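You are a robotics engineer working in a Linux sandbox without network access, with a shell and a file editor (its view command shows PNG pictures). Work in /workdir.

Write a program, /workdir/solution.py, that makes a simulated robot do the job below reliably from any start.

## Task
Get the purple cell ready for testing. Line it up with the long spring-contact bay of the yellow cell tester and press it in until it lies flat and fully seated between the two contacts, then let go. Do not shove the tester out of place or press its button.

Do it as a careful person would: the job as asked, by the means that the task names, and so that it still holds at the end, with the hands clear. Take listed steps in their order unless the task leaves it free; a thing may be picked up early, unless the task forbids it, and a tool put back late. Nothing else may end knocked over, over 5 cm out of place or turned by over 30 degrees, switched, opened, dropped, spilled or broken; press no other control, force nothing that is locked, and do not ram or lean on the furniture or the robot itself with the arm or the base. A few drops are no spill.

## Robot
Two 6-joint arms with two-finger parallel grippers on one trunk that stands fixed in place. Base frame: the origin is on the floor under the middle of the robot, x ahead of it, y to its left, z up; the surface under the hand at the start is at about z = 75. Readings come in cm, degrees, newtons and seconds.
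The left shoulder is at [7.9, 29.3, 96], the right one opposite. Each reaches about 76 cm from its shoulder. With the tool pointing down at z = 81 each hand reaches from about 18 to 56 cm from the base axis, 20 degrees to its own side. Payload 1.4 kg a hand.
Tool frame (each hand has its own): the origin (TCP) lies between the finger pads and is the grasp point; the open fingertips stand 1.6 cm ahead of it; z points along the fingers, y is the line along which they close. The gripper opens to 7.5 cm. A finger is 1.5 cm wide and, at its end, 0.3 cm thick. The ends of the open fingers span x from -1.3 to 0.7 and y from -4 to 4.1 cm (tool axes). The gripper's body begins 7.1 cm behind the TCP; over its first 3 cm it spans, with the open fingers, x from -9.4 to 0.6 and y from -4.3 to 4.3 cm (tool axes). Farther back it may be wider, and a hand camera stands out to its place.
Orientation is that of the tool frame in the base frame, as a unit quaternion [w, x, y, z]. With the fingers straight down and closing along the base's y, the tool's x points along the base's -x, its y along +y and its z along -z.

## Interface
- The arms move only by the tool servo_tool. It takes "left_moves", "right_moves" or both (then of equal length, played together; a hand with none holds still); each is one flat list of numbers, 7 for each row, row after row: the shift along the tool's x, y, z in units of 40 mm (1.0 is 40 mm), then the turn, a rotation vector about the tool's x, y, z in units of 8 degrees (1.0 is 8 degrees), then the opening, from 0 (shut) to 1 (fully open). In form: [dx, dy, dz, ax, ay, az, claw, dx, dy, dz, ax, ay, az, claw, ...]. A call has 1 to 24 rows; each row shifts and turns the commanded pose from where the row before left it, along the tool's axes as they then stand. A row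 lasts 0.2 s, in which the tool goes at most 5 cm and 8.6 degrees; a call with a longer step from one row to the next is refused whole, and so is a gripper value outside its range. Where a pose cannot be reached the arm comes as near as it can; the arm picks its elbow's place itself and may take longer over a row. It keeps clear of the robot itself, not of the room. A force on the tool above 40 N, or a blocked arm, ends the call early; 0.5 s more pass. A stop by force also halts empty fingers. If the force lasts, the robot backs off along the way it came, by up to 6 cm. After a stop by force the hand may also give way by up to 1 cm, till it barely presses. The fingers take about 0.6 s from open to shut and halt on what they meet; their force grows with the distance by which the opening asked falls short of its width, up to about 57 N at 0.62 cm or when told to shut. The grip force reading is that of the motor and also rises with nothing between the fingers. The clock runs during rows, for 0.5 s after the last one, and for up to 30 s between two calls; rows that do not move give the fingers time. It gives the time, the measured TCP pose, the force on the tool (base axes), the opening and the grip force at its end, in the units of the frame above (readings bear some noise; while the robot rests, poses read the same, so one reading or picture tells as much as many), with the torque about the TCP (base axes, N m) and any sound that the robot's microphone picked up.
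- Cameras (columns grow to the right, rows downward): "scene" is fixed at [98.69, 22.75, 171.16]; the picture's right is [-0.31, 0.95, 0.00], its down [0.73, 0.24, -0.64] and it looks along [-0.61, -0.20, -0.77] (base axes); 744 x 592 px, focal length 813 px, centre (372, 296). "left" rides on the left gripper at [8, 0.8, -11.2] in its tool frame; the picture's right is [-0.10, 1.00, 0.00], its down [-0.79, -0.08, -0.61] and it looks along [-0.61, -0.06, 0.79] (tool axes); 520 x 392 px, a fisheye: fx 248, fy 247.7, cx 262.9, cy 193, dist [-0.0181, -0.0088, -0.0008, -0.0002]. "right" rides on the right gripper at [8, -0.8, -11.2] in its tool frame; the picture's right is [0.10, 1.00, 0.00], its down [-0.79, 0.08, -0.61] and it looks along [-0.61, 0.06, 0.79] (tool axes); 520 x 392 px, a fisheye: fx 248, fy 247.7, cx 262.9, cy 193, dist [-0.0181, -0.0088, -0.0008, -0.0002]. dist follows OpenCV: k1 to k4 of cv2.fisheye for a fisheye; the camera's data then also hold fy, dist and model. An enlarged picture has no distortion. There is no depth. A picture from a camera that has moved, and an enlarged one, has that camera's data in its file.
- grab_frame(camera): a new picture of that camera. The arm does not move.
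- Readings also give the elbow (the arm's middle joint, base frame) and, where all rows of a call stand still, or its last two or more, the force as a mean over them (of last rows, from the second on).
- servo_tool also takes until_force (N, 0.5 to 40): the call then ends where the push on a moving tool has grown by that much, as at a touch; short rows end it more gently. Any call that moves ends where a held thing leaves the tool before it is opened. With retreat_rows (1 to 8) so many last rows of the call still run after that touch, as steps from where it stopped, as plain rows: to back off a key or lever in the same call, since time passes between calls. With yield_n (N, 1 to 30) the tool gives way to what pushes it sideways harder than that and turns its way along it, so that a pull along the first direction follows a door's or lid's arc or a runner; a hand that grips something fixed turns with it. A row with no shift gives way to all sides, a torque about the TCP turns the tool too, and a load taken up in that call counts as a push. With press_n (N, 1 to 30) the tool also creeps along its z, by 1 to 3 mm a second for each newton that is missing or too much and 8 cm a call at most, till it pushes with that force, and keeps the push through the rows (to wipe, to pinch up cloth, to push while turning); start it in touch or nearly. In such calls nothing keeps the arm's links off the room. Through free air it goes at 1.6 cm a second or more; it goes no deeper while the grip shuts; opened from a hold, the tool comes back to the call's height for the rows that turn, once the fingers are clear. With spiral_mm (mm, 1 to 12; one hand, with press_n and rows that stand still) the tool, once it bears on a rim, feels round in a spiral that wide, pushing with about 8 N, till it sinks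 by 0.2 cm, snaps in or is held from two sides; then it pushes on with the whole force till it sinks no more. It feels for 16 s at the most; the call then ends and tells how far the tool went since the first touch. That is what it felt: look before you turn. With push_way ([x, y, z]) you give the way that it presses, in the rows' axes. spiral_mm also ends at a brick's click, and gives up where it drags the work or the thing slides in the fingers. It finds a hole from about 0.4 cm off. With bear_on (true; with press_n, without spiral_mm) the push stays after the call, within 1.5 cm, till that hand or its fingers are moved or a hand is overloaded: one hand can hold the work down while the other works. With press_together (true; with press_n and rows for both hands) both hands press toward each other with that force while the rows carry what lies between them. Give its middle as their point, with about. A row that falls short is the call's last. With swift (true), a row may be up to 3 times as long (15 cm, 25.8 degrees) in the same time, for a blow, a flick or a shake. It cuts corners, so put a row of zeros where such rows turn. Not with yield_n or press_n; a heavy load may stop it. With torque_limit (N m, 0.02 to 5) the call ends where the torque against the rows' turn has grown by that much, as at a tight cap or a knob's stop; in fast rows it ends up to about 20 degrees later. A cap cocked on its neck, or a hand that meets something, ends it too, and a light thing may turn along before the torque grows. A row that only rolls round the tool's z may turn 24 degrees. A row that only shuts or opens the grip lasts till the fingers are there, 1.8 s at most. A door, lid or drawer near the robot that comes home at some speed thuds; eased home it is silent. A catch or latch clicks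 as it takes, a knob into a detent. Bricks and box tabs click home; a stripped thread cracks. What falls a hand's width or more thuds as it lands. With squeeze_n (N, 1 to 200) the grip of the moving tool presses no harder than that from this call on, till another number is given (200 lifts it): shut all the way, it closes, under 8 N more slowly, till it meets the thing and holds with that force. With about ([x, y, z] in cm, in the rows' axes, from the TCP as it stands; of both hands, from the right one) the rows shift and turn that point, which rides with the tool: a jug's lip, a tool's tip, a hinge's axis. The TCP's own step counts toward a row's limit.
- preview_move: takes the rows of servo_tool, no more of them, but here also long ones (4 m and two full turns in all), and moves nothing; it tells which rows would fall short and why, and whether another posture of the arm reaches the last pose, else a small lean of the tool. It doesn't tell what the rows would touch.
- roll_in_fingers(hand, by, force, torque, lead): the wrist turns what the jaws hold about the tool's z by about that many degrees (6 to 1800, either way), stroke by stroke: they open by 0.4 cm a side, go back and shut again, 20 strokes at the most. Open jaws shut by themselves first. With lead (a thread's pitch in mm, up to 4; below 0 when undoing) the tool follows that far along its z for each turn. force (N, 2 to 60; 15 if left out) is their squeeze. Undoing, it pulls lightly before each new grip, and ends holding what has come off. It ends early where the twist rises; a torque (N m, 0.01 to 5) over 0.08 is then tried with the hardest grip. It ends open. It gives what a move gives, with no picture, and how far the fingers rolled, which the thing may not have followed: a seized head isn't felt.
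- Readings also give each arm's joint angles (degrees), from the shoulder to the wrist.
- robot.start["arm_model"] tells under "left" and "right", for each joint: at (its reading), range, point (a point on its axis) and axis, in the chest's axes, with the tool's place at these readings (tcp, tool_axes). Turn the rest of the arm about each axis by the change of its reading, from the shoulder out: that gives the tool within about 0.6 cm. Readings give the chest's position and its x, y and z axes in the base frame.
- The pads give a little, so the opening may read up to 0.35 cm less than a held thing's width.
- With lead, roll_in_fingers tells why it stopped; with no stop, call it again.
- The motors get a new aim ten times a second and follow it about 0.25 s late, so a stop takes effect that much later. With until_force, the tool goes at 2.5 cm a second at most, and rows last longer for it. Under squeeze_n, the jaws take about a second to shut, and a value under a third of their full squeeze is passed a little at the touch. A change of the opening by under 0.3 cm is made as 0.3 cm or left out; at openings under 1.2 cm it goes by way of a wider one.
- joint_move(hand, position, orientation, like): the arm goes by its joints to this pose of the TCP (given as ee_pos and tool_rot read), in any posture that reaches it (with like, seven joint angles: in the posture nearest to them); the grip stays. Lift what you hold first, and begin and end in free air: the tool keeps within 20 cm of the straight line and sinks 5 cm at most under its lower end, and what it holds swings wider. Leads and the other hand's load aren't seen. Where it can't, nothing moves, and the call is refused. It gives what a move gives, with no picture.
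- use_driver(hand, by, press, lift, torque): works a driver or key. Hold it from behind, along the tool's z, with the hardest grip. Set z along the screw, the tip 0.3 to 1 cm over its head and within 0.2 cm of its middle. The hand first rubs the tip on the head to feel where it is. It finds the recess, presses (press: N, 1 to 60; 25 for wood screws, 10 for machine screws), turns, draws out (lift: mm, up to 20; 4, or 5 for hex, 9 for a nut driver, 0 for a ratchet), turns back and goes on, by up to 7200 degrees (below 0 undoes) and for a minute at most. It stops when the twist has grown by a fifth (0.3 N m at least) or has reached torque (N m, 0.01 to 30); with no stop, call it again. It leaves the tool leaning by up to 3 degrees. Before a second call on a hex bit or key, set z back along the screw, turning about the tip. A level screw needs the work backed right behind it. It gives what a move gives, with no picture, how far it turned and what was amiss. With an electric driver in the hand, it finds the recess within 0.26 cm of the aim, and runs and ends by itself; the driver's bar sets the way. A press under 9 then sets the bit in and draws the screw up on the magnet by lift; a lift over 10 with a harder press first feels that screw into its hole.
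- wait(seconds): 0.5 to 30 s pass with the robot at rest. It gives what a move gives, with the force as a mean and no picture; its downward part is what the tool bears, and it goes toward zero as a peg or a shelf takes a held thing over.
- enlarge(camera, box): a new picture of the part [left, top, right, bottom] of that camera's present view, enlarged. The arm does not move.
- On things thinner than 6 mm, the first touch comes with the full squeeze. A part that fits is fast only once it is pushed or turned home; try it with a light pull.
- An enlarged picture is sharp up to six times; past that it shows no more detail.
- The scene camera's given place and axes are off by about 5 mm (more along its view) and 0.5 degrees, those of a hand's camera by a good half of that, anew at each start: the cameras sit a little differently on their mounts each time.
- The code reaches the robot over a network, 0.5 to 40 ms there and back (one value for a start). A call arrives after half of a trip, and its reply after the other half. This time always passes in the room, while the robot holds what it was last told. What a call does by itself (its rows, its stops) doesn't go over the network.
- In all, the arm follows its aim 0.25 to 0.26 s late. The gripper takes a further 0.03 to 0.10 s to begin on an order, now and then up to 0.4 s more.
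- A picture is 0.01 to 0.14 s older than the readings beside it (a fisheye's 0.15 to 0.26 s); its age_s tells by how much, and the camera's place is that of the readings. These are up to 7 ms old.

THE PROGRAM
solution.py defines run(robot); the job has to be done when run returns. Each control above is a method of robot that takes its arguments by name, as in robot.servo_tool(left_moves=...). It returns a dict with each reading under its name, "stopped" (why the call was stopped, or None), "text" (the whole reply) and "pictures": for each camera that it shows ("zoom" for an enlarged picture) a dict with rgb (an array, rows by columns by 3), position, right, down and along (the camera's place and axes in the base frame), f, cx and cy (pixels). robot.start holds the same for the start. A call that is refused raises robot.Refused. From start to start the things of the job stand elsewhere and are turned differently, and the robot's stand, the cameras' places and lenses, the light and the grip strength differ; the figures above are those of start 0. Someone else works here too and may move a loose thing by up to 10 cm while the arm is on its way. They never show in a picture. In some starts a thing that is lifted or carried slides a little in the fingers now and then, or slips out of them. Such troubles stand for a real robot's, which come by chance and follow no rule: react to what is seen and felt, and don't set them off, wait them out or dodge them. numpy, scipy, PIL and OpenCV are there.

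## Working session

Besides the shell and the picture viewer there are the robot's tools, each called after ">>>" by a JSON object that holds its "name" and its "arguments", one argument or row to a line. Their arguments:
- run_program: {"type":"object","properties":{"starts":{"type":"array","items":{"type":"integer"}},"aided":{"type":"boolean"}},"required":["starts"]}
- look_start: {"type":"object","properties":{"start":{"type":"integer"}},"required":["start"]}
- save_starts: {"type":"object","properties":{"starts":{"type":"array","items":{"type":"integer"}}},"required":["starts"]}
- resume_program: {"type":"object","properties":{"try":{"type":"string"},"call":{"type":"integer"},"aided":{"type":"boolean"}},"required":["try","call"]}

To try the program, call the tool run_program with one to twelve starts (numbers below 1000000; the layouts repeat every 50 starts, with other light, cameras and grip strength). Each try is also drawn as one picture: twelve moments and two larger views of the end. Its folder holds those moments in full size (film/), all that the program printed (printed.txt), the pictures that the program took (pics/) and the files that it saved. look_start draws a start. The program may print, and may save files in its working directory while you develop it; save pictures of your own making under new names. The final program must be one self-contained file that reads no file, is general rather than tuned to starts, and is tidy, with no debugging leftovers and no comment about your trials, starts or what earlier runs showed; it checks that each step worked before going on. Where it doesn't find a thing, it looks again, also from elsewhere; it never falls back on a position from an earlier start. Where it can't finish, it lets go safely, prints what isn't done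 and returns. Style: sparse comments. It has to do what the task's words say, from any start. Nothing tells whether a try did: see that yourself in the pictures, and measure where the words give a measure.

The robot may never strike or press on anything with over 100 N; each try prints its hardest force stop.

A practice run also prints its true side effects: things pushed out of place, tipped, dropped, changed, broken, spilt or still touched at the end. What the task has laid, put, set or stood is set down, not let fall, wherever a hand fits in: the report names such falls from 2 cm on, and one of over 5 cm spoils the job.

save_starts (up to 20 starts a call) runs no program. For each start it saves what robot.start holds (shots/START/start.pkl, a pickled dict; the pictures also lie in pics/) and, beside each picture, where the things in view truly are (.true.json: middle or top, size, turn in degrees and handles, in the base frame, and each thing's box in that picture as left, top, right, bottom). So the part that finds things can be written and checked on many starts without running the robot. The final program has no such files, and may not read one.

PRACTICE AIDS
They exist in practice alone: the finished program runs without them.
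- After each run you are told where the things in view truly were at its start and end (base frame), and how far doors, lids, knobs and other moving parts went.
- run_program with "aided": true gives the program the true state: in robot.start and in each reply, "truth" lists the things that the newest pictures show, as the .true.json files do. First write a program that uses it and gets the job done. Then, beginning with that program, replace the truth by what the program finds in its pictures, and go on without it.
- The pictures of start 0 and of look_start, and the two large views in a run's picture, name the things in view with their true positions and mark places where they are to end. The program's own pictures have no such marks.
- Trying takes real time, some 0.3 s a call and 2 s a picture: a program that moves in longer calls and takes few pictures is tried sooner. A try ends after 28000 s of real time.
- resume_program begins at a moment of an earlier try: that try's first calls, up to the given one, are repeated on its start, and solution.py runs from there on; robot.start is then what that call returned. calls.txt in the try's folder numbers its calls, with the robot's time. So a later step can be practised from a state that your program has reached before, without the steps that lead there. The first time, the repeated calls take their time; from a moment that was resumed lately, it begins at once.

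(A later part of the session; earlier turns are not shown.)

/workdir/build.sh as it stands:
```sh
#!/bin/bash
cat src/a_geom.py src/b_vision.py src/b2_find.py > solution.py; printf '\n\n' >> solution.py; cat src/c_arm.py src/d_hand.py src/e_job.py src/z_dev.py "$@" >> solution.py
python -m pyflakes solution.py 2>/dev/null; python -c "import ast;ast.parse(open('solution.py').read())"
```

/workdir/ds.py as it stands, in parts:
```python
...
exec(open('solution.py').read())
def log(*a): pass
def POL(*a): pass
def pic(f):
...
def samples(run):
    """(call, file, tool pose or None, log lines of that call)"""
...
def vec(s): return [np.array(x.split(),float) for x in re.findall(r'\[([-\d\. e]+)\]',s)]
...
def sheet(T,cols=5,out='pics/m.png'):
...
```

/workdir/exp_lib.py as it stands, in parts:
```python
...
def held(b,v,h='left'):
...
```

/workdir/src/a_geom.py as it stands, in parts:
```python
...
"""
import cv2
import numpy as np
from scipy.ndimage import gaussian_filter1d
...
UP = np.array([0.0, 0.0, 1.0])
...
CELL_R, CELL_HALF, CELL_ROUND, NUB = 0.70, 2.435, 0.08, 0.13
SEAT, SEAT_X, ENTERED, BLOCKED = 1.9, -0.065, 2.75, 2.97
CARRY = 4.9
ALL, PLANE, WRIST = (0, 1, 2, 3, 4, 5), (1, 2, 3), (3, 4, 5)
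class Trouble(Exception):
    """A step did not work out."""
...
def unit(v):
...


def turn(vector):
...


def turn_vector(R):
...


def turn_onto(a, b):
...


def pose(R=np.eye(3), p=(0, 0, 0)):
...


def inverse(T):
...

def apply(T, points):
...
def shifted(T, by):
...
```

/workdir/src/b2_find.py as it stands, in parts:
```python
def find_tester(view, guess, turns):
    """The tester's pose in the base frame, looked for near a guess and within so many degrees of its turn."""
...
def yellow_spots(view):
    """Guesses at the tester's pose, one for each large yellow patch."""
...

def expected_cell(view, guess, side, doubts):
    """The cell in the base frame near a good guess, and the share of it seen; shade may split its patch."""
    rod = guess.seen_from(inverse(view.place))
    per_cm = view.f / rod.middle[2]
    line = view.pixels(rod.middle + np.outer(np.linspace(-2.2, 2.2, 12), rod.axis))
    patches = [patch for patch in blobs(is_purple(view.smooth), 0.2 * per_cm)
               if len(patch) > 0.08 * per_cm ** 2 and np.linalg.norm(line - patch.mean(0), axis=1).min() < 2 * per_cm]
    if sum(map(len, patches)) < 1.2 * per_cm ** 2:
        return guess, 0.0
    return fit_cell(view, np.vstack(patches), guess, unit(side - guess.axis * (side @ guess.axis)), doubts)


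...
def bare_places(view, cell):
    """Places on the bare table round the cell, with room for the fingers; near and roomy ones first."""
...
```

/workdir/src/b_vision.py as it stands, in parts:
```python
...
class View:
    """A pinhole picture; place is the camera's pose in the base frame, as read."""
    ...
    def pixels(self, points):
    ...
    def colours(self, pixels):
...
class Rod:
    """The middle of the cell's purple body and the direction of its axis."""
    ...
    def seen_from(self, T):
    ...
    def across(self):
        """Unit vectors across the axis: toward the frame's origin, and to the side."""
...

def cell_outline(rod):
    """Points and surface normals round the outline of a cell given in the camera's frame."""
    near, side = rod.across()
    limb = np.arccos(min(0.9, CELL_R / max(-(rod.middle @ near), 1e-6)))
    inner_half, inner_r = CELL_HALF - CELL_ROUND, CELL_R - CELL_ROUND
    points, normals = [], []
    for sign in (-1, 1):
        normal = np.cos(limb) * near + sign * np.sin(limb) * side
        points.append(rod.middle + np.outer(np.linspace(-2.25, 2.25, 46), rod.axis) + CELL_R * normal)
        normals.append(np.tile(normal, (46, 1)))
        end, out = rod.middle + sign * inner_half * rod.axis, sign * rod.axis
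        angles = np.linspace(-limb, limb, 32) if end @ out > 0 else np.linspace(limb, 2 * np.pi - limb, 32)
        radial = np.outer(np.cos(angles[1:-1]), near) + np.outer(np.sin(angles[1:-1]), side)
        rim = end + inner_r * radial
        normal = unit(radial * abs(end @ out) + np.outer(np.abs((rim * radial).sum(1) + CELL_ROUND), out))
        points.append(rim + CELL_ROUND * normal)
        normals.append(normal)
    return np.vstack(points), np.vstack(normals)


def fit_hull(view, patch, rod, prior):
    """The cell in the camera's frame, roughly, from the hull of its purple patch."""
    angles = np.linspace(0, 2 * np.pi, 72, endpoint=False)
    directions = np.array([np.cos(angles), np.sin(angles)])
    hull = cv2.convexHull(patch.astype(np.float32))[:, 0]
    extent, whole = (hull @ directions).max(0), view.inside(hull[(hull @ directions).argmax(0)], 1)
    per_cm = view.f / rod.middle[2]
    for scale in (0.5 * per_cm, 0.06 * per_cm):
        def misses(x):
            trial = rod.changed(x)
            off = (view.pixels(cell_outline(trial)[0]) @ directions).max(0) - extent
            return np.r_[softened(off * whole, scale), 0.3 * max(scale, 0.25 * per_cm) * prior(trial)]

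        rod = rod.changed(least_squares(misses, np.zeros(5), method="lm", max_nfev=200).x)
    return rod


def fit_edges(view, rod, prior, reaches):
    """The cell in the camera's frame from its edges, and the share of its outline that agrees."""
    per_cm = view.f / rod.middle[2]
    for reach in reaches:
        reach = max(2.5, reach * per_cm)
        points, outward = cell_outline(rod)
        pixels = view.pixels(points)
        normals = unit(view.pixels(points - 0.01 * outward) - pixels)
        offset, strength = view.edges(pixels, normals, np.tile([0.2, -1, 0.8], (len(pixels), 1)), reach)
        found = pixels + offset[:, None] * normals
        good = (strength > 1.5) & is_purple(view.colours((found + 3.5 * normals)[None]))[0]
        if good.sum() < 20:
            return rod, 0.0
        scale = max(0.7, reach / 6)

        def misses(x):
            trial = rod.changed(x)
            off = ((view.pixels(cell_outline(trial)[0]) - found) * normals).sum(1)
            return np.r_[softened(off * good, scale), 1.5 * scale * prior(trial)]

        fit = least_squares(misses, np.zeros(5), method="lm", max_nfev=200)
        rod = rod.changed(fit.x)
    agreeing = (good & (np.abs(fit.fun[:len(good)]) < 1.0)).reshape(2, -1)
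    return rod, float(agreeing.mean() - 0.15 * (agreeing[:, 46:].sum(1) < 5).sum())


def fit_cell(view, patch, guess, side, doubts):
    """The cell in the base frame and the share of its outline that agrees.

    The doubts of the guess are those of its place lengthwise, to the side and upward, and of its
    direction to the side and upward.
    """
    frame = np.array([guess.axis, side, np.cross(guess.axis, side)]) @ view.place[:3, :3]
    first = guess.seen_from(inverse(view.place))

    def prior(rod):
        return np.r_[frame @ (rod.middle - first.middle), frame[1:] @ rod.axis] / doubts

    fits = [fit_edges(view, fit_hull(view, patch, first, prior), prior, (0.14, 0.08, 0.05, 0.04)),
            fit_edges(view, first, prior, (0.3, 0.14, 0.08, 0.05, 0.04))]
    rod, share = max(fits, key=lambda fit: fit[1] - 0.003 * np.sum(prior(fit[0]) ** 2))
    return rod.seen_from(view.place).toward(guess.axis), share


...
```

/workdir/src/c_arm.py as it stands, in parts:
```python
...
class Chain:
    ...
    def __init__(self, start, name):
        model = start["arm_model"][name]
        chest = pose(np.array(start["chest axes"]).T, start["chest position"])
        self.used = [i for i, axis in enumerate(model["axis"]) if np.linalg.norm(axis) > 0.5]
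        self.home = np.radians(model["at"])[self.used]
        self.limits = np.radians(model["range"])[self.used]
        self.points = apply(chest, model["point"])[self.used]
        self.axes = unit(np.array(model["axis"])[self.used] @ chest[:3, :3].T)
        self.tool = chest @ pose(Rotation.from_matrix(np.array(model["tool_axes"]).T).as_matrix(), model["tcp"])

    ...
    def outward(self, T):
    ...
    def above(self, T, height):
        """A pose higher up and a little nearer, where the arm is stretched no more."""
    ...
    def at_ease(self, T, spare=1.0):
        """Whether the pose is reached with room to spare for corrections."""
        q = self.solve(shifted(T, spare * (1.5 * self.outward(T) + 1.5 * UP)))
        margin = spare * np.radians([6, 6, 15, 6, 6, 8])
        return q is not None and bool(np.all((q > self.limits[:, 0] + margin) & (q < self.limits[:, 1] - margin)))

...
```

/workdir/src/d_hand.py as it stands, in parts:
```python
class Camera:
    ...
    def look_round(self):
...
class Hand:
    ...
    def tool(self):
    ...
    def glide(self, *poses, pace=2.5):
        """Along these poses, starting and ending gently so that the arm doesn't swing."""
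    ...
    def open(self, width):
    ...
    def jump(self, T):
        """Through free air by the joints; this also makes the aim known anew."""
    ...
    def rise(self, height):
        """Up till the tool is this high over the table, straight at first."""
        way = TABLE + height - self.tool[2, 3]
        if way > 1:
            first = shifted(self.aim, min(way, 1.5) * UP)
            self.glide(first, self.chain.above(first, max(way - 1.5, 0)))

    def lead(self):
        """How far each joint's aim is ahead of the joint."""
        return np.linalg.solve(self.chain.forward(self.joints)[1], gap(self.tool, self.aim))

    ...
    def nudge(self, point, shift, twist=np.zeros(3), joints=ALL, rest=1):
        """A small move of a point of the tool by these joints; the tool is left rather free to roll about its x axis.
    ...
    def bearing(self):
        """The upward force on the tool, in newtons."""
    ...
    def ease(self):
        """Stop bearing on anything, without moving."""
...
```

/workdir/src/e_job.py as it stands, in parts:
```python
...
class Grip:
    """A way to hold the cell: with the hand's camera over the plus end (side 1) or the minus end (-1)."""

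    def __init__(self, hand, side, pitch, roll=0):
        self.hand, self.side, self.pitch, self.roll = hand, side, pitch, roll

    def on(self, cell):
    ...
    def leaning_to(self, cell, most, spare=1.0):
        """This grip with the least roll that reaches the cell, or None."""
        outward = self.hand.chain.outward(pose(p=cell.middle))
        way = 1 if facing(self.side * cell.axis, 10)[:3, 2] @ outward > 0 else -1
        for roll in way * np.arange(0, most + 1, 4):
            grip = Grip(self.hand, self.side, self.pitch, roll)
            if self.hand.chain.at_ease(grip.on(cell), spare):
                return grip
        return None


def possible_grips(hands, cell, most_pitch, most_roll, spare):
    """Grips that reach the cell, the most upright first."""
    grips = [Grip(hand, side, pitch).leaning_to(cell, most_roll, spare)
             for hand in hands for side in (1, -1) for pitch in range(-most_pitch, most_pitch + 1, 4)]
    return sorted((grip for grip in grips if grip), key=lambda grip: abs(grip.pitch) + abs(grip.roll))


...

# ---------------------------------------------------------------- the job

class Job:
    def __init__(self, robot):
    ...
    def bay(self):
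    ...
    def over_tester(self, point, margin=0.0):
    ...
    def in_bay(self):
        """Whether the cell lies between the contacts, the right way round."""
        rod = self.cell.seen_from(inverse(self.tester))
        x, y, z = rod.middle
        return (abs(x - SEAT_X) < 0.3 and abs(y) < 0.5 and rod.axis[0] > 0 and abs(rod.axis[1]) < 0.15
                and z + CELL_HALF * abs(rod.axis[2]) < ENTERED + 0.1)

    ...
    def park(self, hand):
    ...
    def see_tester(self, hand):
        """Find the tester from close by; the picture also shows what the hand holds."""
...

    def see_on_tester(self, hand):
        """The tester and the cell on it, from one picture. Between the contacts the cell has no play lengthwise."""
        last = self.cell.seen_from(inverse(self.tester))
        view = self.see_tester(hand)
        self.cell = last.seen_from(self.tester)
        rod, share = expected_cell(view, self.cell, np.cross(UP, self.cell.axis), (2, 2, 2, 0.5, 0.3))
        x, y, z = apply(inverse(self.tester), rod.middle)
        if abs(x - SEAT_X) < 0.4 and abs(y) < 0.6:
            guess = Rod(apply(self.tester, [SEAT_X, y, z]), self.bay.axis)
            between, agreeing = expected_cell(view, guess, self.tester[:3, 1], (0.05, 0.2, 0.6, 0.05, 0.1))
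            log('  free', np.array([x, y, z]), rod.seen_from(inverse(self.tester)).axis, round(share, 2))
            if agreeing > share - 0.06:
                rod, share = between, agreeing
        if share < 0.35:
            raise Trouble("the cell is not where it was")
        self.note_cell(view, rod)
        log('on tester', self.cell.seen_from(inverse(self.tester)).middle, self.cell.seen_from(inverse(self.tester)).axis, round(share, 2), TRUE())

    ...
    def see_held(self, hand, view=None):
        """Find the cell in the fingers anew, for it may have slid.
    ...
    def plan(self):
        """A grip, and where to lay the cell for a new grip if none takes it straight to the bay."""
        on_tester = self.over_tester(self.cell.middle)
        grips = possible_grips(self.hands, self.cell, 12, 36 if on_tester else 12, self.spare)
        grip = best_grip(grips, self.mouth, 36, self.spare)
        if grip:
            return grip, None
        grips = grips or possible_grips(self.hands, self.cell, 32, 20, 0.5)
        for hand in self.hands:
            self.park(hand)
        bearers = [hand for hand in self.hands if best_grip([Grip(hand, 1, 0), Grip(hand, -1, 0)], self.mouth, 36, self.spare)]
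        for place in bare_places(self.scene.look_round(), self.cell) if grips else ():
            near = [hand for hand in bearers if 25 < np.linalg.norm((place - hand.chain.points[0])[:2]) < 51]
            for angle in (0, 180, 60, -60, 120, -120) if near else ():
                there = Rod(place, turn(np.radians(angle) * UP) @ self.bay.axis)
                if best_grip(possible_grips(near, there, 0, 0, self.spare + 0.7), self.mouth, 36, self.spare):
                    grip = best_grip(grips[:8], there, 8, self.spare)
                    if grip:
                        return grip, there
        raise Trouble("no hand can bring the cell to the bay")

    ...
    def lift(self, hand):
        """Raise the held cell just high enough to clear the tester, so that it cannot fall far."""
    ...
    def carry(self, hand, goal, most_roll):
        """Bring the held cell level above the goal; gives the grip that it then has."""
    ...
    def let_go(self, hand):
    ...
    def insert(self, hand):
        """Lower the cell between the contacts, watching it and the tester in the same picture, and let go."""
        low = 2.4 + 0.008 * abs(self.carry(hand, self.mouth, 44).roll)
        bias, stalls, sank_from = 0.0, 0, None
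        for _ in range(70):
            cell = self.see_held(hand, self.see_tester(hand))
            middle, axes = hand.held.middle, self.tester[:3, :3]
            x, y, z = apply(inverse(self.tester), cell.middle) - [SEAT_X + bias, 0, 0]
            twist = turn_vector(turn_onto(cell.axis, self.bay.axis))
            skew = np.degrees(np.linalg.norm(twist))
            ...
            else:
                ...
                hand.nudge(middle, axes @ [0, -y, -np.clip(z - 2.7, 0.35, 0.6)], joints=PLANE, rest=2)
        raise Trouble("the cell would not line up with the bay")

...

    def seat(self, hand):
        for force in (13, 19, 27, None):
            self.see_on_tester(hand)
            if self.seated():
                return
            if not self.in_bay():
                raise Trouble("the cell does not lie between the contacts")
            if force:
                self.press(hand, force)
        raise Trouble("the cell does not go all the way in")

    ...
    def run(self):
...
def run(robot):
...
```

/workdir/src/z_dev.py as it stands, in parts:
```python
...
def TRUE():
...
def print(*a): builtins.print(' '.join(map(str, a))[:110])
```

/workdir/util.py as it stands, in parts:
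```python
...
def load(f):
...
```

View /workdir/pics/m.png

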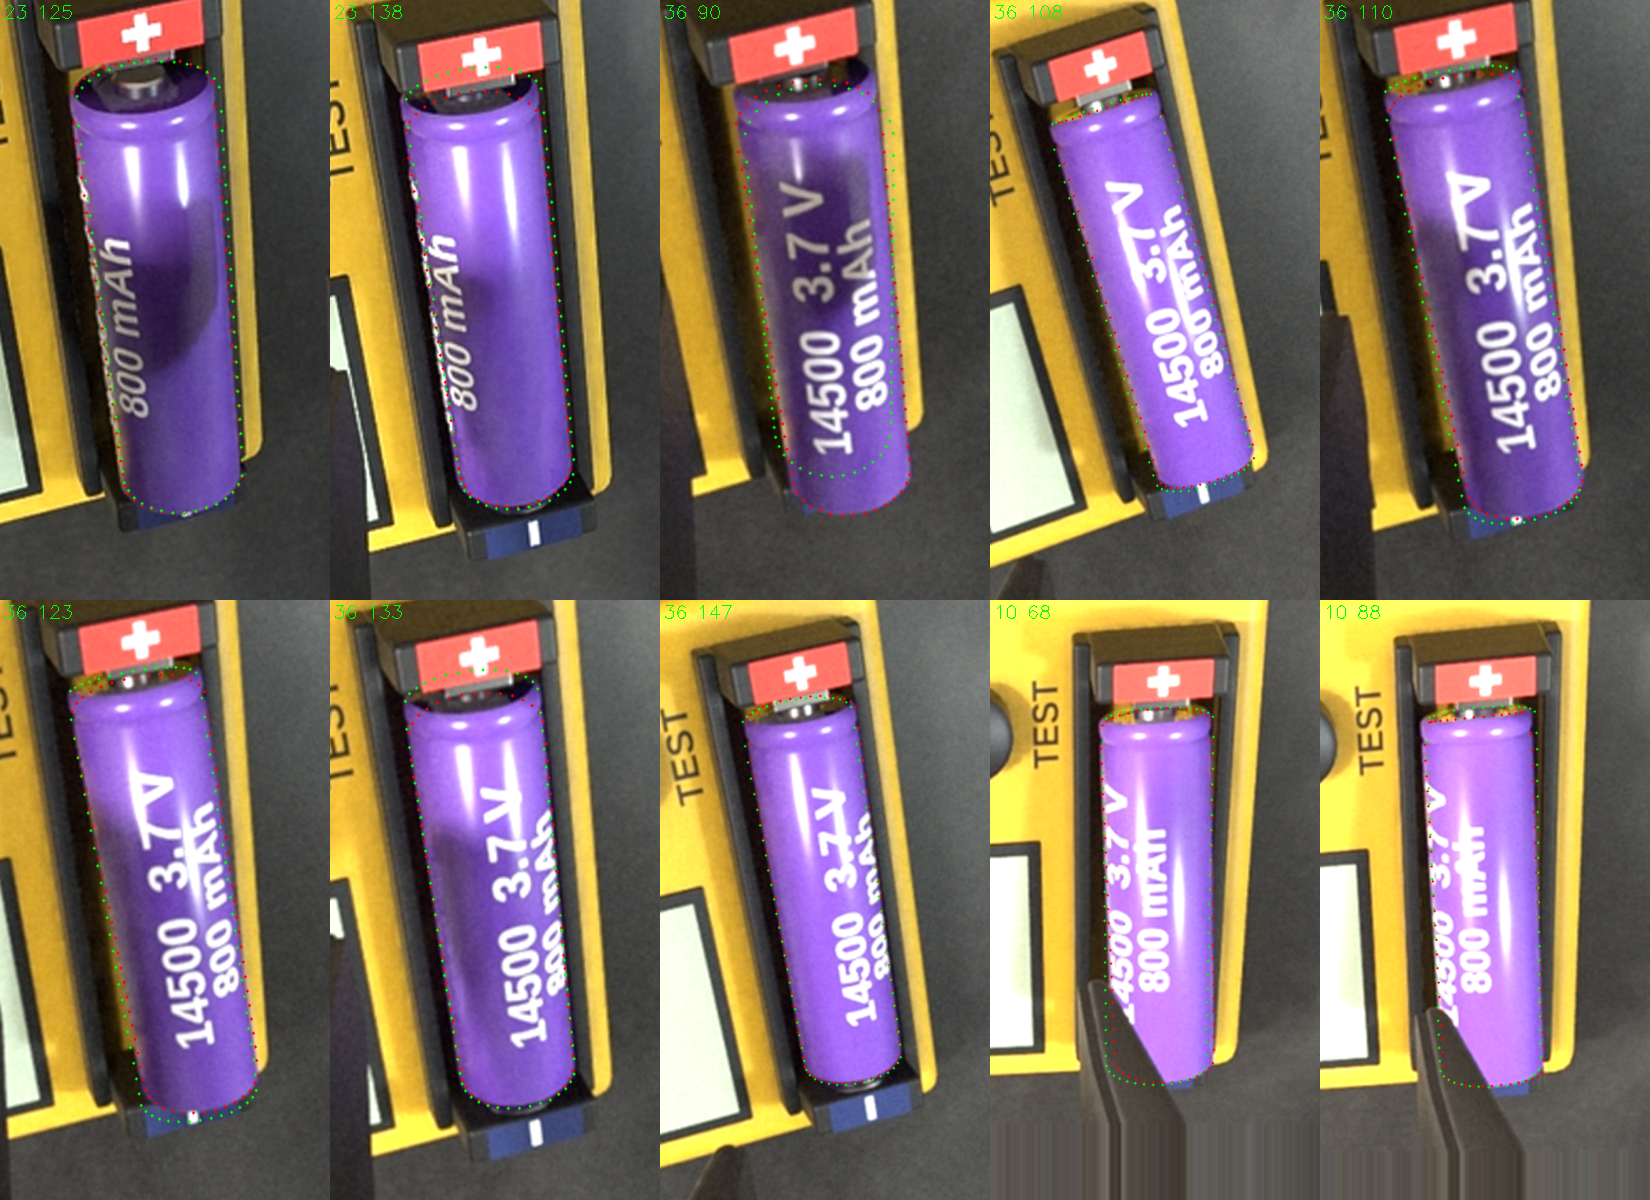

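```bash
cd /workdir; python - <<'E'
p='src/b_vision.py'; s=open(p).read()
a=s.index('def cell_outline'); b=s.index('def fit_hull')
s=s[:a]+'''def cell_outline(rod, faces=False):
    """Points and normals round the side of a cell given in the camera's frame, or round its end faces too."""
    near, side = rod.across()
    limb = np.arccos(min(0.9, CELL_R / max(-(rod.middle @ near), 1e-6)))
    inner_half, inner_r = CELL_HALF - CELL_ROUND, CELL_R - CELL_ROUND
    points, normals = [], []
    for sign in (-1, 1):
        normal = np.cos(limb) * near + sign * np.sin(limb) * side
        points.append(rod.middle + np.outer(np.linspace(-2.25, 2.25, 46), rod.axis) + CELL_R * normal)
        normals.append(np.tile(normal, (46, 1)))
        end, out = rod.middle + sign * inner_half * rod.axis, sign * rod.axis
        beyond = faces and end @ out < 0
        angles = np.linspace(limb, 2 * np.pi - limb, 32) if beyond else np.linspace(-limb, limb, 32)
        radial = np.outer(np.cos(angles[1:-1]), near) + np.outer(np.sin(angles[1:-1]), side)
        rim = end + inner_r * radial
        height = np.abs((rim * radial).sum(1, keepdims=True) + CELL_ROUND)
        normal = unit(radial * np.maximum(-end @ out if beyond else end @ out, 0.3 * height) + height * out)
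        points.append(rim + CELL_ROUND * normal)
        normals.append(normal)
    return np.vstack(points), np.vstack(normals)


'''+s[b:]
s=s.replace("view.pixels(cell_outline(trial)[0]) @ directions","view.pixels(cell_outline(trial, True)[0]) @ directions")
open(p,'w').write(s)

p='src/a_geom.py'; s=open(p).read()
s=s.replace("SEAT, SEAT_X, ENTERED, BLOCKED = 1.9, -0.065, 2.75, 2.97\nCARRY = 4.9","SEAT, SEAT_X, ENTERED = 1.9, -0.065, 2.47\nCARRY = 4.9\nPITCH = 18  # puts the hand's camera nearly straight over one end of the held cell")
open(p,'w').write(s)

p='src/c_arm.py'; s=open(p).read()
s=s.replace('''        self.points = apply(chest''','''        self.limits[2, 0] = np.radians(38)  # a straighter elbow follows its aim poorly
        self.points = apply(chest''')
s=s.replace("[6, 6, 15, 6, 6, 8]","[6, 6, 4, 6, 6, 8]")
open(p,'w').write(s)

p='src/d_hand.py'; s=open(p).read()
s=s.replace('''            self.glide(first, self.chain.above(first, max(way - 1.5, 0)))
''','''            try:
                self.glide(first, self.chain.above(first, max(way - 1.5, 0)))
            except Trouble:
                self.jump(self.chain.above(shifted(self.tool, -2 * self.chain.outward(self.tool)), way))
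''')
open(p,'w').write(s)

p='src/e_job.py'; s=open(p).read()
a=s.index('def possible_grips'); b=s.index('# ---------------------------------------------------------------- the job')
s=s[:a]+'''def possible_grips(hands, cell, pitches, most_roll, spare):
    """Grips that reach the cell, the best first."""
    grips = [Grip(hand, side, pitch, cost=2 * abs(pitch - pitches[0])).leaning_to(cell, most_roll, spare)
             for hand in hands for side in (1, -1) for pitch in pitches]
    return sorted((grip for grip in grips if grip), key=lambda grip: grip.cost)


def best_grip(grips, goal, most_roll, spare):
    """Of these grips, the one that brings the cell to the goal with the least leaning in all."""
    best, least = None, np.inf
    for grip in grips:
        there = grip.leaning_to(goal, most_roll, spare) if grip.cost < least else None
        if there and grip.cost + 0.5 * abs(there.roll) < least:
            best, least = grip, grip.cost + 0.5 * abs(there.roll)
    return best


'''+s[b:]
s=s.replace('''    def __init__(self, hand, side, pitch, roll=0):
        self.hand, self.side, self.pitch, self.roll = hand, side, pitch, roll
''','''    def __init__(self, hand, side, pitch, roll=0, cost=0):
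        self.hand, self.side, self.pitch, self.roll, self.cost = hand, side, pitch, roll, cost
''')
s=s.replace("grip = Grip(self.hand, self.side, self.pitch, roll)","grip = Grip(self.hand, self.side, self.pitch, roll, self.cost + abs(roll))")
a=s.index('        on_tester = self.over_tester(self.cell.middle)\n        grips'); b=s.index('        raise Trouble("no hand can bring')
s=s[:a]+'''        most_roll = 36 if self.over_tester(self.cell.middle) else 12
        grips = possible_grips(self.hands, self.cell, (PITCH, PITCH - 3, PITCH - 6), most_roll, self.spare)
        grip = best_grip(grips, self.mouth, 40, self.spare)
        if grip:
            return grip, None
        grips = (possible_grips(self.hands, self.cell, (0, -6, 6, -12, 12), most_roll, self.spare)
                 or possible_grips(self.hands, self.cell, (0, -10, 10, -20, 20, -28), max(most_roll, 24), 0.5))
        for hand in self.hands:
            self.park(hand)
        bearers = [hand for hand in self.hands if possible_grips([hand], self.mouth, [PITCH], 40, self.spare)]
        for place in bare_places(self.scene.look_round(), self.cell) if grips else ():
            near = [hand for hand in bearers if 25 < np.linalg.norm((place - hand.chain.points[0])[:2]) < 49]
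            for angle in (0, 180, 60, -60, 120, -120) if near else ():
                there = Rod(place, turn(np.radians(angle) * UP) @ self.bay.axis)
                if best_grip(possible_grips(near, there, [PITCH], 0, self.spare + 1), self.mouth, 40, self.spare):
                    grip = best_grip(grips[:8], there, 8, self.spare)
                    if grip:
                        return grip, there
'''+s[b:]
s=s.replace("and z + CELL_HALF * abs(rod.axis[2]) < ENTERED + 0.1)","and z + CELL_HALF * abs(rod.axis[2]) < ENTERED + 0.33)")
a=s.index('    def see_on_tester'); b=s.index('        if share < 0.35:\n            raise Trouble("the cell is not where')
s=s[:a]+'''    def see_on_tester(self, hand):
        """The tester and the cell on it, from one picture. Between the contacts the cell has few ways to lie."""
        last = self.cell.seen_from(inverse(self.tester))
        view = self.see_tester(hand)
        self.cell = last.seen_from(self.tester)
        rod, share = expected_cell(view, self.cell, np.cross(UP, self.cell.axis), (2, 2, 2, 0.5, 0.3))
        x, y, z = apply(inverse(self.tester), rod.middle)
        log('  free', np.array([x, y, z]), rod.seen_from(inverse(self.tester)).axis, round(share, 2))
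        share -= 0.08
        for z, slope in ((SEAT, 0), (ENTERED, 0), (ENTERED, 0.22), (ENTERED, -0.22)) if np.hypot(x, y) < 1.5 else ():
            guess = Rod([SEAT_X, 0, z], [1, 0, slope]).seen_from(self.tester)
            between, agreeing = expected_cell(view, guess, self.tester[:3, 1], (0.03, 0.2, 0.2, 0.05, 0.05))
            if agreeing > share:
                rod, share = between, agreeing
'''+s[b:]
a=s.index('        low = 2.4 + 0.008'); b=s.index('        raise Trouble("the cell would not line up')
s=s[:a]+'''        low = ENTERED + 0.008 * abs(self.carry(hand, self.mouth, 44).roll)
        biases = itertools.cycle(np.sign(hand.held.axis[0]) * np.array([0, -0.1, 0.1, -0.2, 0.2]))
        bias, stalls, sank_from, entered = next(biases), 0, None, ENTERED + 0.18
        for _ in range(80):
            cell = self.see_held(hand, self.see_tester(hand))
            middle, axes = hand.held.middle, self.tester[:3, :3]
            x, y, z = apply(inverse(self.tester), cell.middle) - [SEAT_X + bias, 0, 0]
            twist = turn_vector(turn_onto(cell.axis, self.bay.axis))
            skew, slope = np.degrees(np.linalg.norm(twist)), cell.axis @ axes[:, 2]
            stalls = stalls + 1 if sank_from is not None and sank_from - z < 0.1 else 0
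            tipped, sank_from = sank_from is not None and abs(slope) > 0.075, None
            log('at', np.array([x + bias, y, z]), np.degrees(twist @ axes), 'lead', np.degrees(hand.lead()), hand.bearing(), TRUE())
            if np.hypot(x, y) > 3.5 or skew > 20:
                self.lift(hand)
                self.carry(hand, self.mouth, 44)
            elif not tipped and abs(x) < 0.3 and abs(y) < 0.5 and z < (entered if stalls > 1 else low):
                hand.ease()
                return self.let_go(hand)
            elif z < 3.4 and (tipped or stalls > 1) or z < 3.15 and (abs(x) > (0.09 if z > 2.8 else 0.3) or abs(y) > 0.45):
                log('blocked', x + bias, z, slope)
                if tipped:
                    bias = np.clip(x + bias - 0.09 * np.sign(slope), -0.25, 0.25)
                elif stalls > 1 and abs(x) < 0.09:
                    bias, entered = next(biases), max(entered, min(z - 0.35, 2.85))
                hand.ease()
                hand.nudge(middle, axes @ [0, 0, 3.6 - z], joints=PLANE, rest=2)
            elif z > 3.95 or z > 3.15 and (abs(x) > 0.35 or abs(y) > 0.5 or skew > 2.5):
                height = max(3.6, z - 0.8) if np.hypot(x, y) < 0.8 and skew < 8 else max(z, 4.0)
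                hand.nudge(middle, axes @ [-x, -y, height - z], twist, rest=2)
            elif z > 3.15 and (abs(x) > 0.05 or abs(y) > 0.25):
                hand.nudge(middle, axes @ [-x, -y, 0], twist * UP, WRIST, rest=2)
            else:
                sank_from = z
                hand.nudge(middle, axes @ [0, -y, -np.clip(z - 2.7, 0.3, 0.6)], joints=PLANE, rest=2)
'''+s[b:]
s=s.replace('''    def seat(self, hand):
''','''    def seat(self, hand):
        """With the hand upright, whose camera then sees the cell's height best, press till the cell lies flat."""
        side = np.sign(hand.tool[:3, 0] @ self.bay.axis)
        grips = (Grip(hand, side, pitch).leaning_to(self.mouth, 44, 0.7) for pitch in (0, 6, 12, PITCH))
        grip = next((grip for grip in grips if grip), None)
        if grip is None:
            raise Trouble("the cell is out of reach")
        hand.glide(shifted(grip.on(self.mouth), 1.6 * UP), pace=1.0)
''')
open(p,'w').write(s)
p='src/a_geom.py'; s=open(p).read()
s=s.replace("import cv2\n","import itertools\n\nimport cv2\n"); open(p,'w').write(s)
E
./build.sh; cat > t5.py <<'E'
exec(open('/workdir/ds.py').read())
import time
class R: pass
for s in range(40):
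    d=pickle.load(open(f'shots/{s}/start.pkl','rb')); th=json.load(open(f'shots/{s}/pics/000_scene.true.json'))['things']
    c=[t for t in th if t['name']=='lithium cell' and t['centre'][2]<75.8][0]; bay=[t for t in th if t['name']=='tester bay'][0]['top']
    a=np.radians(c['yaw']); ax=np.array([np.cos(a),np.sin(a),0]); r=R(); r.start=d
    t0=time.time(); j=Job(r); j.tester=pose(turn(UP*np.pi/4),[*bay[:2],75]); j.cell=Rod(c['centre'],ax)
    j.park=lambda h:None; j.scene.look_round=lambda:View(d['pictures']['scene'])
    try:
        g,p=j.plan(); there=g.leaning_to(p or j.mouth,44); up=Grip(g.hand,g.side,0).leaning_to(j.mouth,44,.7)
        print(s,g.hand.name[0],g.side,g.roll,g.pitch,'>',there.roll,up and up.roll,p and p.middle[:2],round(time.time()-t0,1),end=' | ' if s%4<3 else '\n')
    except Trouble as e: print(s,e)
E
python t5.py
```

```text
Traceback (most recent call last):
  File "/workdir/t5.py", line 12, in <module>
    print(s,g.hand.name[0],g.side,g.roll,g.pitch,'>',there.roll,up and up.roll,p and p.middle[:2],round(time.time()-t0,1),end=' | ' if s%4<3 else '\n')
    ~~~~~^^^^^^^^^^^^^^^^^^^^^^^^^^^^^^^^^^^^^^^^^^^^^^^^^^^^^^^^^^^^^^^^^^^^^^^^^^^^^^^^^^^^^^^^^^^^^^^^^^^^^^^^^^^^^^^^^^^^^^^^^^^^^^^^^^^^^^^^^^^^^^
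TypeError: print() got an unexpected keyword argument 'end'
```

```bash
cd /workdir; sed -i 's/^def log(\*a): pass/def log(*a): pass\nprint=builtins.print/' ds.py; python t5.py
```

```text
0 l -1 12 15 > 8 0 None 0.1 | 1 r -1 0 0 > 0 None [40.5 -2.1] 0.4 | 2 l -1 -8 0 > 0 16 [38.  -4.3] 0.3 | 3 l 1 0 18 > -4 -4 None 0.1
4 r -1 0 0 > 0 None [38.8 -3.6] 0.4 | 5 r -1 0 0 > 0 None [ 31.4 -11.7] 0.3 | 6 r -1 0 0 > 0 None [37.2 -5.6] 0.4 | 7 r -1 0 0 > 0 None [39.3 -3.1] 0.4
8 l -1 0 18 > 36 24 None 0.2 | 9 l 1 -8 18 > -4 -4 None 0.1 | 10 l -1 0 0 > 0 0 [36.5 -2.7] 0.3 | 11 r -1 0 0 > 0 None [ 27.5 -13.2] 0.3
12 l 1 0 0 > 0 0 [32.5 -6.2] 0.3 | 13 l 1 0 -6 > 0 -8 [43.4  1.3] 0.3 | 14 l 1 0 18 > 0 0 None 0.0 | 15 r -1 0 0 > 0 None [39.  -0.7] 0.3
16 l -1 0 0 > 0 0 [31.4 -8.3] 0.3 | 17 r -1 0 -12 > 0 None [44.6  0.9] 0.4 | 18 l -1 0 18 > 24 12 None 0.1 | 19 r -1 0 0 > 0 None [37.1 -5.9] 0.3
20 l -1 0 18 > 24 12 None 0.1 | 21 l -1 -12 0 > 0 16 [44.   1.2] 0.3 | 22 l 1 12 12 > 0 0 None 0.1 | 23 r 1 0 0 > 0 None [35.8 -7.6] 0.3
24 r -1 -4 -6 > 0 None [43.1  0.9] 0.3 | 25 l 1 0 18 > 0 0 None 0.0 | 26 l 1 0 18 > -4 -4 None 0.1 | 27 r 1 0 0 > 0 None [33.6 -8.8] 0.4
28 r -1 0 0 > 0 None [39.3 -1.4] 0.4 | 29 r -1 0 0 > 0 None [36.  -6.8] 0.3 | 30 r -1 0 0 > 0 None [37.1 -4.7] 0.3 | 31 l 1 -12 15 > -20 -20 None 0.1
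32 l -1 -8 0 > 0 12 [38.1 -3.6] 0.4 | 33 l -1 -8 0 > 0 8 [36.2 -5.7] 0.3 | 34 l 1 8 -6 > 0 -4 [32.8 -9.4] 0.3 | 35 l 1 -8 18 > -4 -8 None 0.1
36 r -1 0 -12 > 4 None [43.8  4.8] 0.4 | 37 r -1 0 0 > 0 None [36.5 -6.9] 0.3 | 38 l 1 -4 18 > -16 -16 None 0.1 | 39 r -1 0 0 > 0 None [35.8 -6.3] 0.4
```

```bash
cd /workdir; cat > t9.py <<'E'
exec(open('/workdir/ds.py').read())
def tool_of(v,name='left'):
    k=1 if name=='left' else -1
    m=pose(Rotation.from_matrix(np.array([[-0.10*k,1,0],[-.79,-.08*k,-.61],[-.61,-.06*k,.79]]).T).as_matrix(),[8,.8*k,-11.2]); return v.place@inverse(m)
def data(run):
    fn=run+'/held.pkl'
    if os.path.exists(fn): return pickle.load(open(fn,'rb'))
    out=[]; T=None
    for c,f,ls in samples(run):
        h=[l for l in ls if l.strip().startswith('held')]; at=[l for l in ls if l.startswith('at ')]
        if not h: continue
        v=View(pic(f)); m,a=vec(h[0])[:2]
        if at:
            T=find_tester(v,T,0) if T is not None else None
            if T is None: T=find_tester(v,yellow_spots(v)[0],180)
            if T is None: continue
            out.append((c,f,Rod(m,a),T,vec(at[0])[3],vec(at[0])[0]))
        else: out.append((c,f,Rod(m,a),None,None,None))
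    out=[(c,f,(r.middle,r.axis),T,t,o) for c,f,r,T,t,o in out]
    pickle.dump(out,open(fn,'wb')); return out
FREE=(0.6,0.25,0.6,0.04,0.15); TRACK=(0.015,0.1,0.4,0.03,0.15)
def one(run):
    rows=[]; txt=''; acc=[]
    def flush():
        nonlocal txt,acc
        if acc: A=np.array(acc); txt+=f'\n   n{len(A)} mean {np.median(A,0)} sd {A.std(0)[[0,2,3,5,6]]}'; acc=[]
    for c,f,(m,a),T,true,old in data(run):
        v=View(pic(f)); tool=tool_of(v)
        if T is None:
            flush(); r,s=expected_cell(v,Rod(m,a).seen_from(tool),tool[:3,1],FREE); gauge=last=r.seen_from(inverse(tool)); continue
        o=[]
        for D,G in((FREE,last),(TRACK,Rod(last.middle+last.axis*((gauge.middle-last.middle)@last.axis),last.axis))):
            r,s=expected_cell(v,G.seen_from(tool),tool[:3,1],D); e=apply(inverse(T),r.middle)-[SEAT_X,0,0]-true; o+=[e[0]*np.sign(a[0]),e[2],s]
        last=r.seen_from(inverse(tool)); acc.append(np.r_[(old-true)[0]*np.sign(a[0]),(old-true)[2],o])
    flush(); return run[5:]+txt
if __name__=='__main__':
    from multiprocessing import Pool
    for t in Pool(4).map(one,sorted(sum([glob.glob(f'runs/{a}*') for a in sys.argv[1:]],[]))): print(t)
E
nproc; time python t9.py 016 020_start[13] 020_start23 023
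```

```text
2
016_start1
   n7 mean [ 0.02 -0.1  -0.   -0.12  0.59  0.06 -0.06  0.58] sd [0.03 0.03 0.05 0.02 0.03]
016_start23
   n5 mean [ 0.   -0.13 -0.47 -0.71  0.57 -0.39 -0.58  0.57] sd [0.01 0.03 0.03 0.01 0.05]
016_start27
   n3 mean [-0.04 -0.42 -0.08 -0.23  0.48  0.01 -0.13  0.46] sd [0.76 0.53 0.28 0.07 0.15]
016_start3
   n8 mean [ 0.04 -0.05  0.01 -0.08  0.62  0.05 -0.04  0.61] sd [0.03 0.03 0.04 0.02 0.04]
016_start36
   n60 mean [-0.14 -0.21 -0.42 -0.6   0.57 -0.43 -0.59  0.57] sd [0.09 0.06 0.05 0.04 0.03]
   n8 mean [-0.01 -0.08 -0.1  -0.16  0.53 -0.03 -0.09  0.51] sd [0.02 0.11 0.17 0.02 0.03]
016_start5
   n5 mean [ 0.04 -0.03  0.03 -0.06  0.6   0.02 -0.03  0.6 ] sd [0.05 0.06 0.08 0.04 0.03]
020_start10
   n12 mean [-0.12 -0.2  -0.01 -0.02  0.42  0.07  0.02  0.43] sd [0.03 0.09 0.09 0.03 0.04]
   n53 mean [-0.32 -0.23 -0.04 -0.1   0.52 -0.03 -0.11  0.52] sd [0.12 0.05 0.06 0.03 0.03]
020_start23
   n6 mean [ 0.11  0.05 -0.2  -0.33  0.6   0.01 -0.08  0.57] sd [0.03 0.09 0.14 0.02 0.04]
020_start36
   n7 mean [-0.03 -0.01 -0.48 -0.46  0.64 -0.46 -0.45  0.62] sd [0.04 0.06 0.04 0.03 0.03]
023_start27
   n10 mean [ 0.01  0.05 -0.12 -0.13  0.61 -0.04 -0.02  0.6 ] sd [0.04 0.05 0.1  0.03 0.08]
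real	0m43.843s
user	1m24.217s
sys	0m0.222s
```

```bash
cd /workdir; cat > /tmp/a.py <<'E'
__name__='x'
exec(open('/workdir/t9.py').read())
T=[]
for run in ('016_start1','016_start23','016_start3','020_start36','020_start10','016_start5','023_start27'):
    D=data('runs/'+run); 
    k=[i for i,d in enumerate(D) if d[3] is not None][0]
    for c,f,(m,a),Tt,true,old in (D[k-1],D[k+3]):
        v=View(pic(f)); tool=tool_of(v); rod=Rod(m,a).seen_from(tool)
        p=v.pixels(apply(inverse(v.place),rod.middle)); k=int(v.f/5); S=3
        im=np.clip(v.rgb*1.5,0,255).astype(np.uint8)[...,::-1].copy(); im=cv2.resize(im,None,fx=S,fy=S,interpolation=cv2.INTER_CUBIC)
        im=cv2.getRectSubPix(im,(int(k*S*.9),int(k*S*2)),(float(p[0]*S),float(p[1]*S))); im=cv2.resize(im,(225,500),interpolation=cv2.INTER_AREA); cv2.putText(im,f'{run[-2:]} {c}',(3,18),0,.6,(0,255,0),1); T.append(im)
sheet(T,7)
E
python /tmp/a.py
```

```text
(no output)
```

View /workdir/pics/m.png

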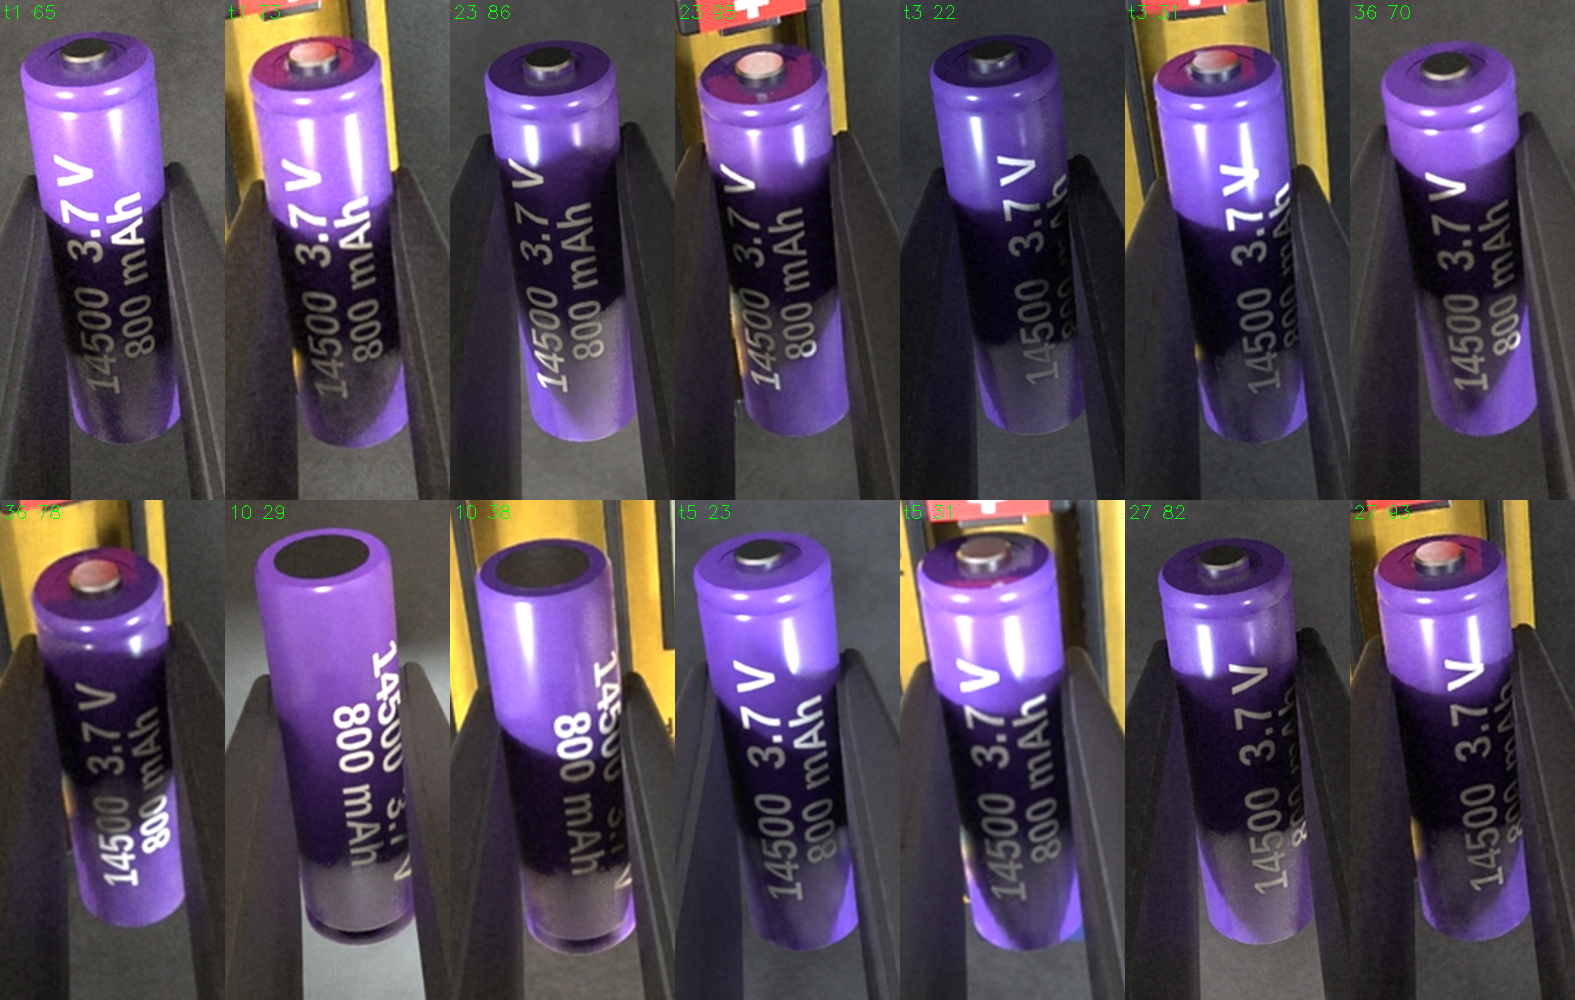

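```bash
cd /workdir; python - <<'E'
p='src/b_vision.py'; s=open(p).read()
s=s.replace('''def cell_outline(rod, faces=False):
    """Points and normals round the side of a cell given in the camera's frame, or round its end faces too."""''','''def cell_outline(rod, faces=True):
    """Points and normals round the outline of a cell given in the camera's frame, with or without its end faces."""''')
s=s.replace("cell_outline(trial, True)","cell_outline(trial)")
s=s.replace("def fit_edges(view, rod, prior, reaches):","def fit_edges(view, rod, prior, faces, reaches):")
s=s.replace("points, outward = cell_outline(rod)","points, outward = cell_outline(rod, faces)")
s=s.replace("off = ((view.pixels(cell_outline(trial)[0]) - found)","off = ((view.pixels(cell_outline(trial, faces)[0]) - found)")
s=s.replace("def fit_cell(view, patch, guess, side, doubts):","def fit_cell(view, patch, guess, side, doubts, faces=True):")
s=s.replace("first, prior), prior, (0.14","first, prior), prior, faces, (0.14").replace("fit_edges(view, first, prior, (0.3","fit_edges(view, first, prior, faces, (0.3")
open(p,'w').write(s)
p='src/b2_find.py'; s=open(p).read()
s=s.replace("def expected_cell(view, guess, side, doubts):","def expected_cell(view, guess, side, doubts, faces=True):").replace("(side @ guess.axis)), doubts)","(side @ guess.axis)), doubts, faces)")
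open(p,'w').write(s)
p='src/e_job.py'; s=open(p).read()
s=s.replace("(0.03, 0.2, 0.2, 0.05, 0.05))","(0.03, 0.2, 0.2, 0.05, 0.05), False)")
open(p,'w').write(s)
E
./build.sh; cat > /tmp/a.py <<'E'
__name__='x'
exec(open('/workdir/t9.py').read())
# profile of colours across the true outline at the two ends and sides
import matplotlib; matplotlib.use('Agg'); import matplotlib.pyplot as plt
runs=('016_start1','016_start23','016_start3','020_start36','020_start10','016_start5','023_start27','016_start36')
fig,ax=plt.subplots(len(runs),6,figsize=(17,13))
for i,run in enumerate(runs):
    D=data('runs/'+run); k=[j for j,d in enumerate(D) if d[3] is not None][0]; S=[d for d in D[k:k+7] if d[3] is not None]
    err=np.mean([d[5]-d[4] for d in S],0); c,f,(m,a),T,true,old=S[3]
    v=View(pic(f)); tool=tool_of(v); rod=Rod(apply(T,old-err+[SEAT_X,0,0]),tool[:3,:3]@a).seen_from(inverse(v.place))
    if rod.axis@rod.middle<0: rod=Rod(rod.middle,-rod.axis)
    P,N=cell_outline(rod); px=v.pixels(P); n=unit(v.pixels(P-.01*N)-px); st=np.arange(-14,14.1,.5)
    for j,(name,idx) in enumerate((('sideA',range(3,10)),('sideB',range(79,86)),('near',range(57,65)),('far l',range(125,131)),('far m',range(133,141)),('far r',range(143,149)))):
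        col=v.colours(px[list(idx),None]+st[:,None]*n[list(idx),None]).mean(0)
        for ch,cc in enumerate('rgb'): ax[i,j].plot(st,col[:,ch],cc)
        ax[i,j].axvline(0,c='k',lw=.5); ax[i,j].set_title(f'{run[4:]} {name} {v.f/rod.middle[2]:.0f}',fontsize=8)
plt.tight_layout(); plt.savefig('pics/m.png',dpi=90)
E
python /tmp/a.py
```

```text
Traceback (most recent call last):
  File "/tmp/a.py", line 4, in <module>
    import matplotlib; matplotlib.use('Agg'); import matplotlib.pyplot as plt
    ^^^^^^^^^^^^^^^^^
ModuleNotFoundError: No module named 'matplotlib'
```

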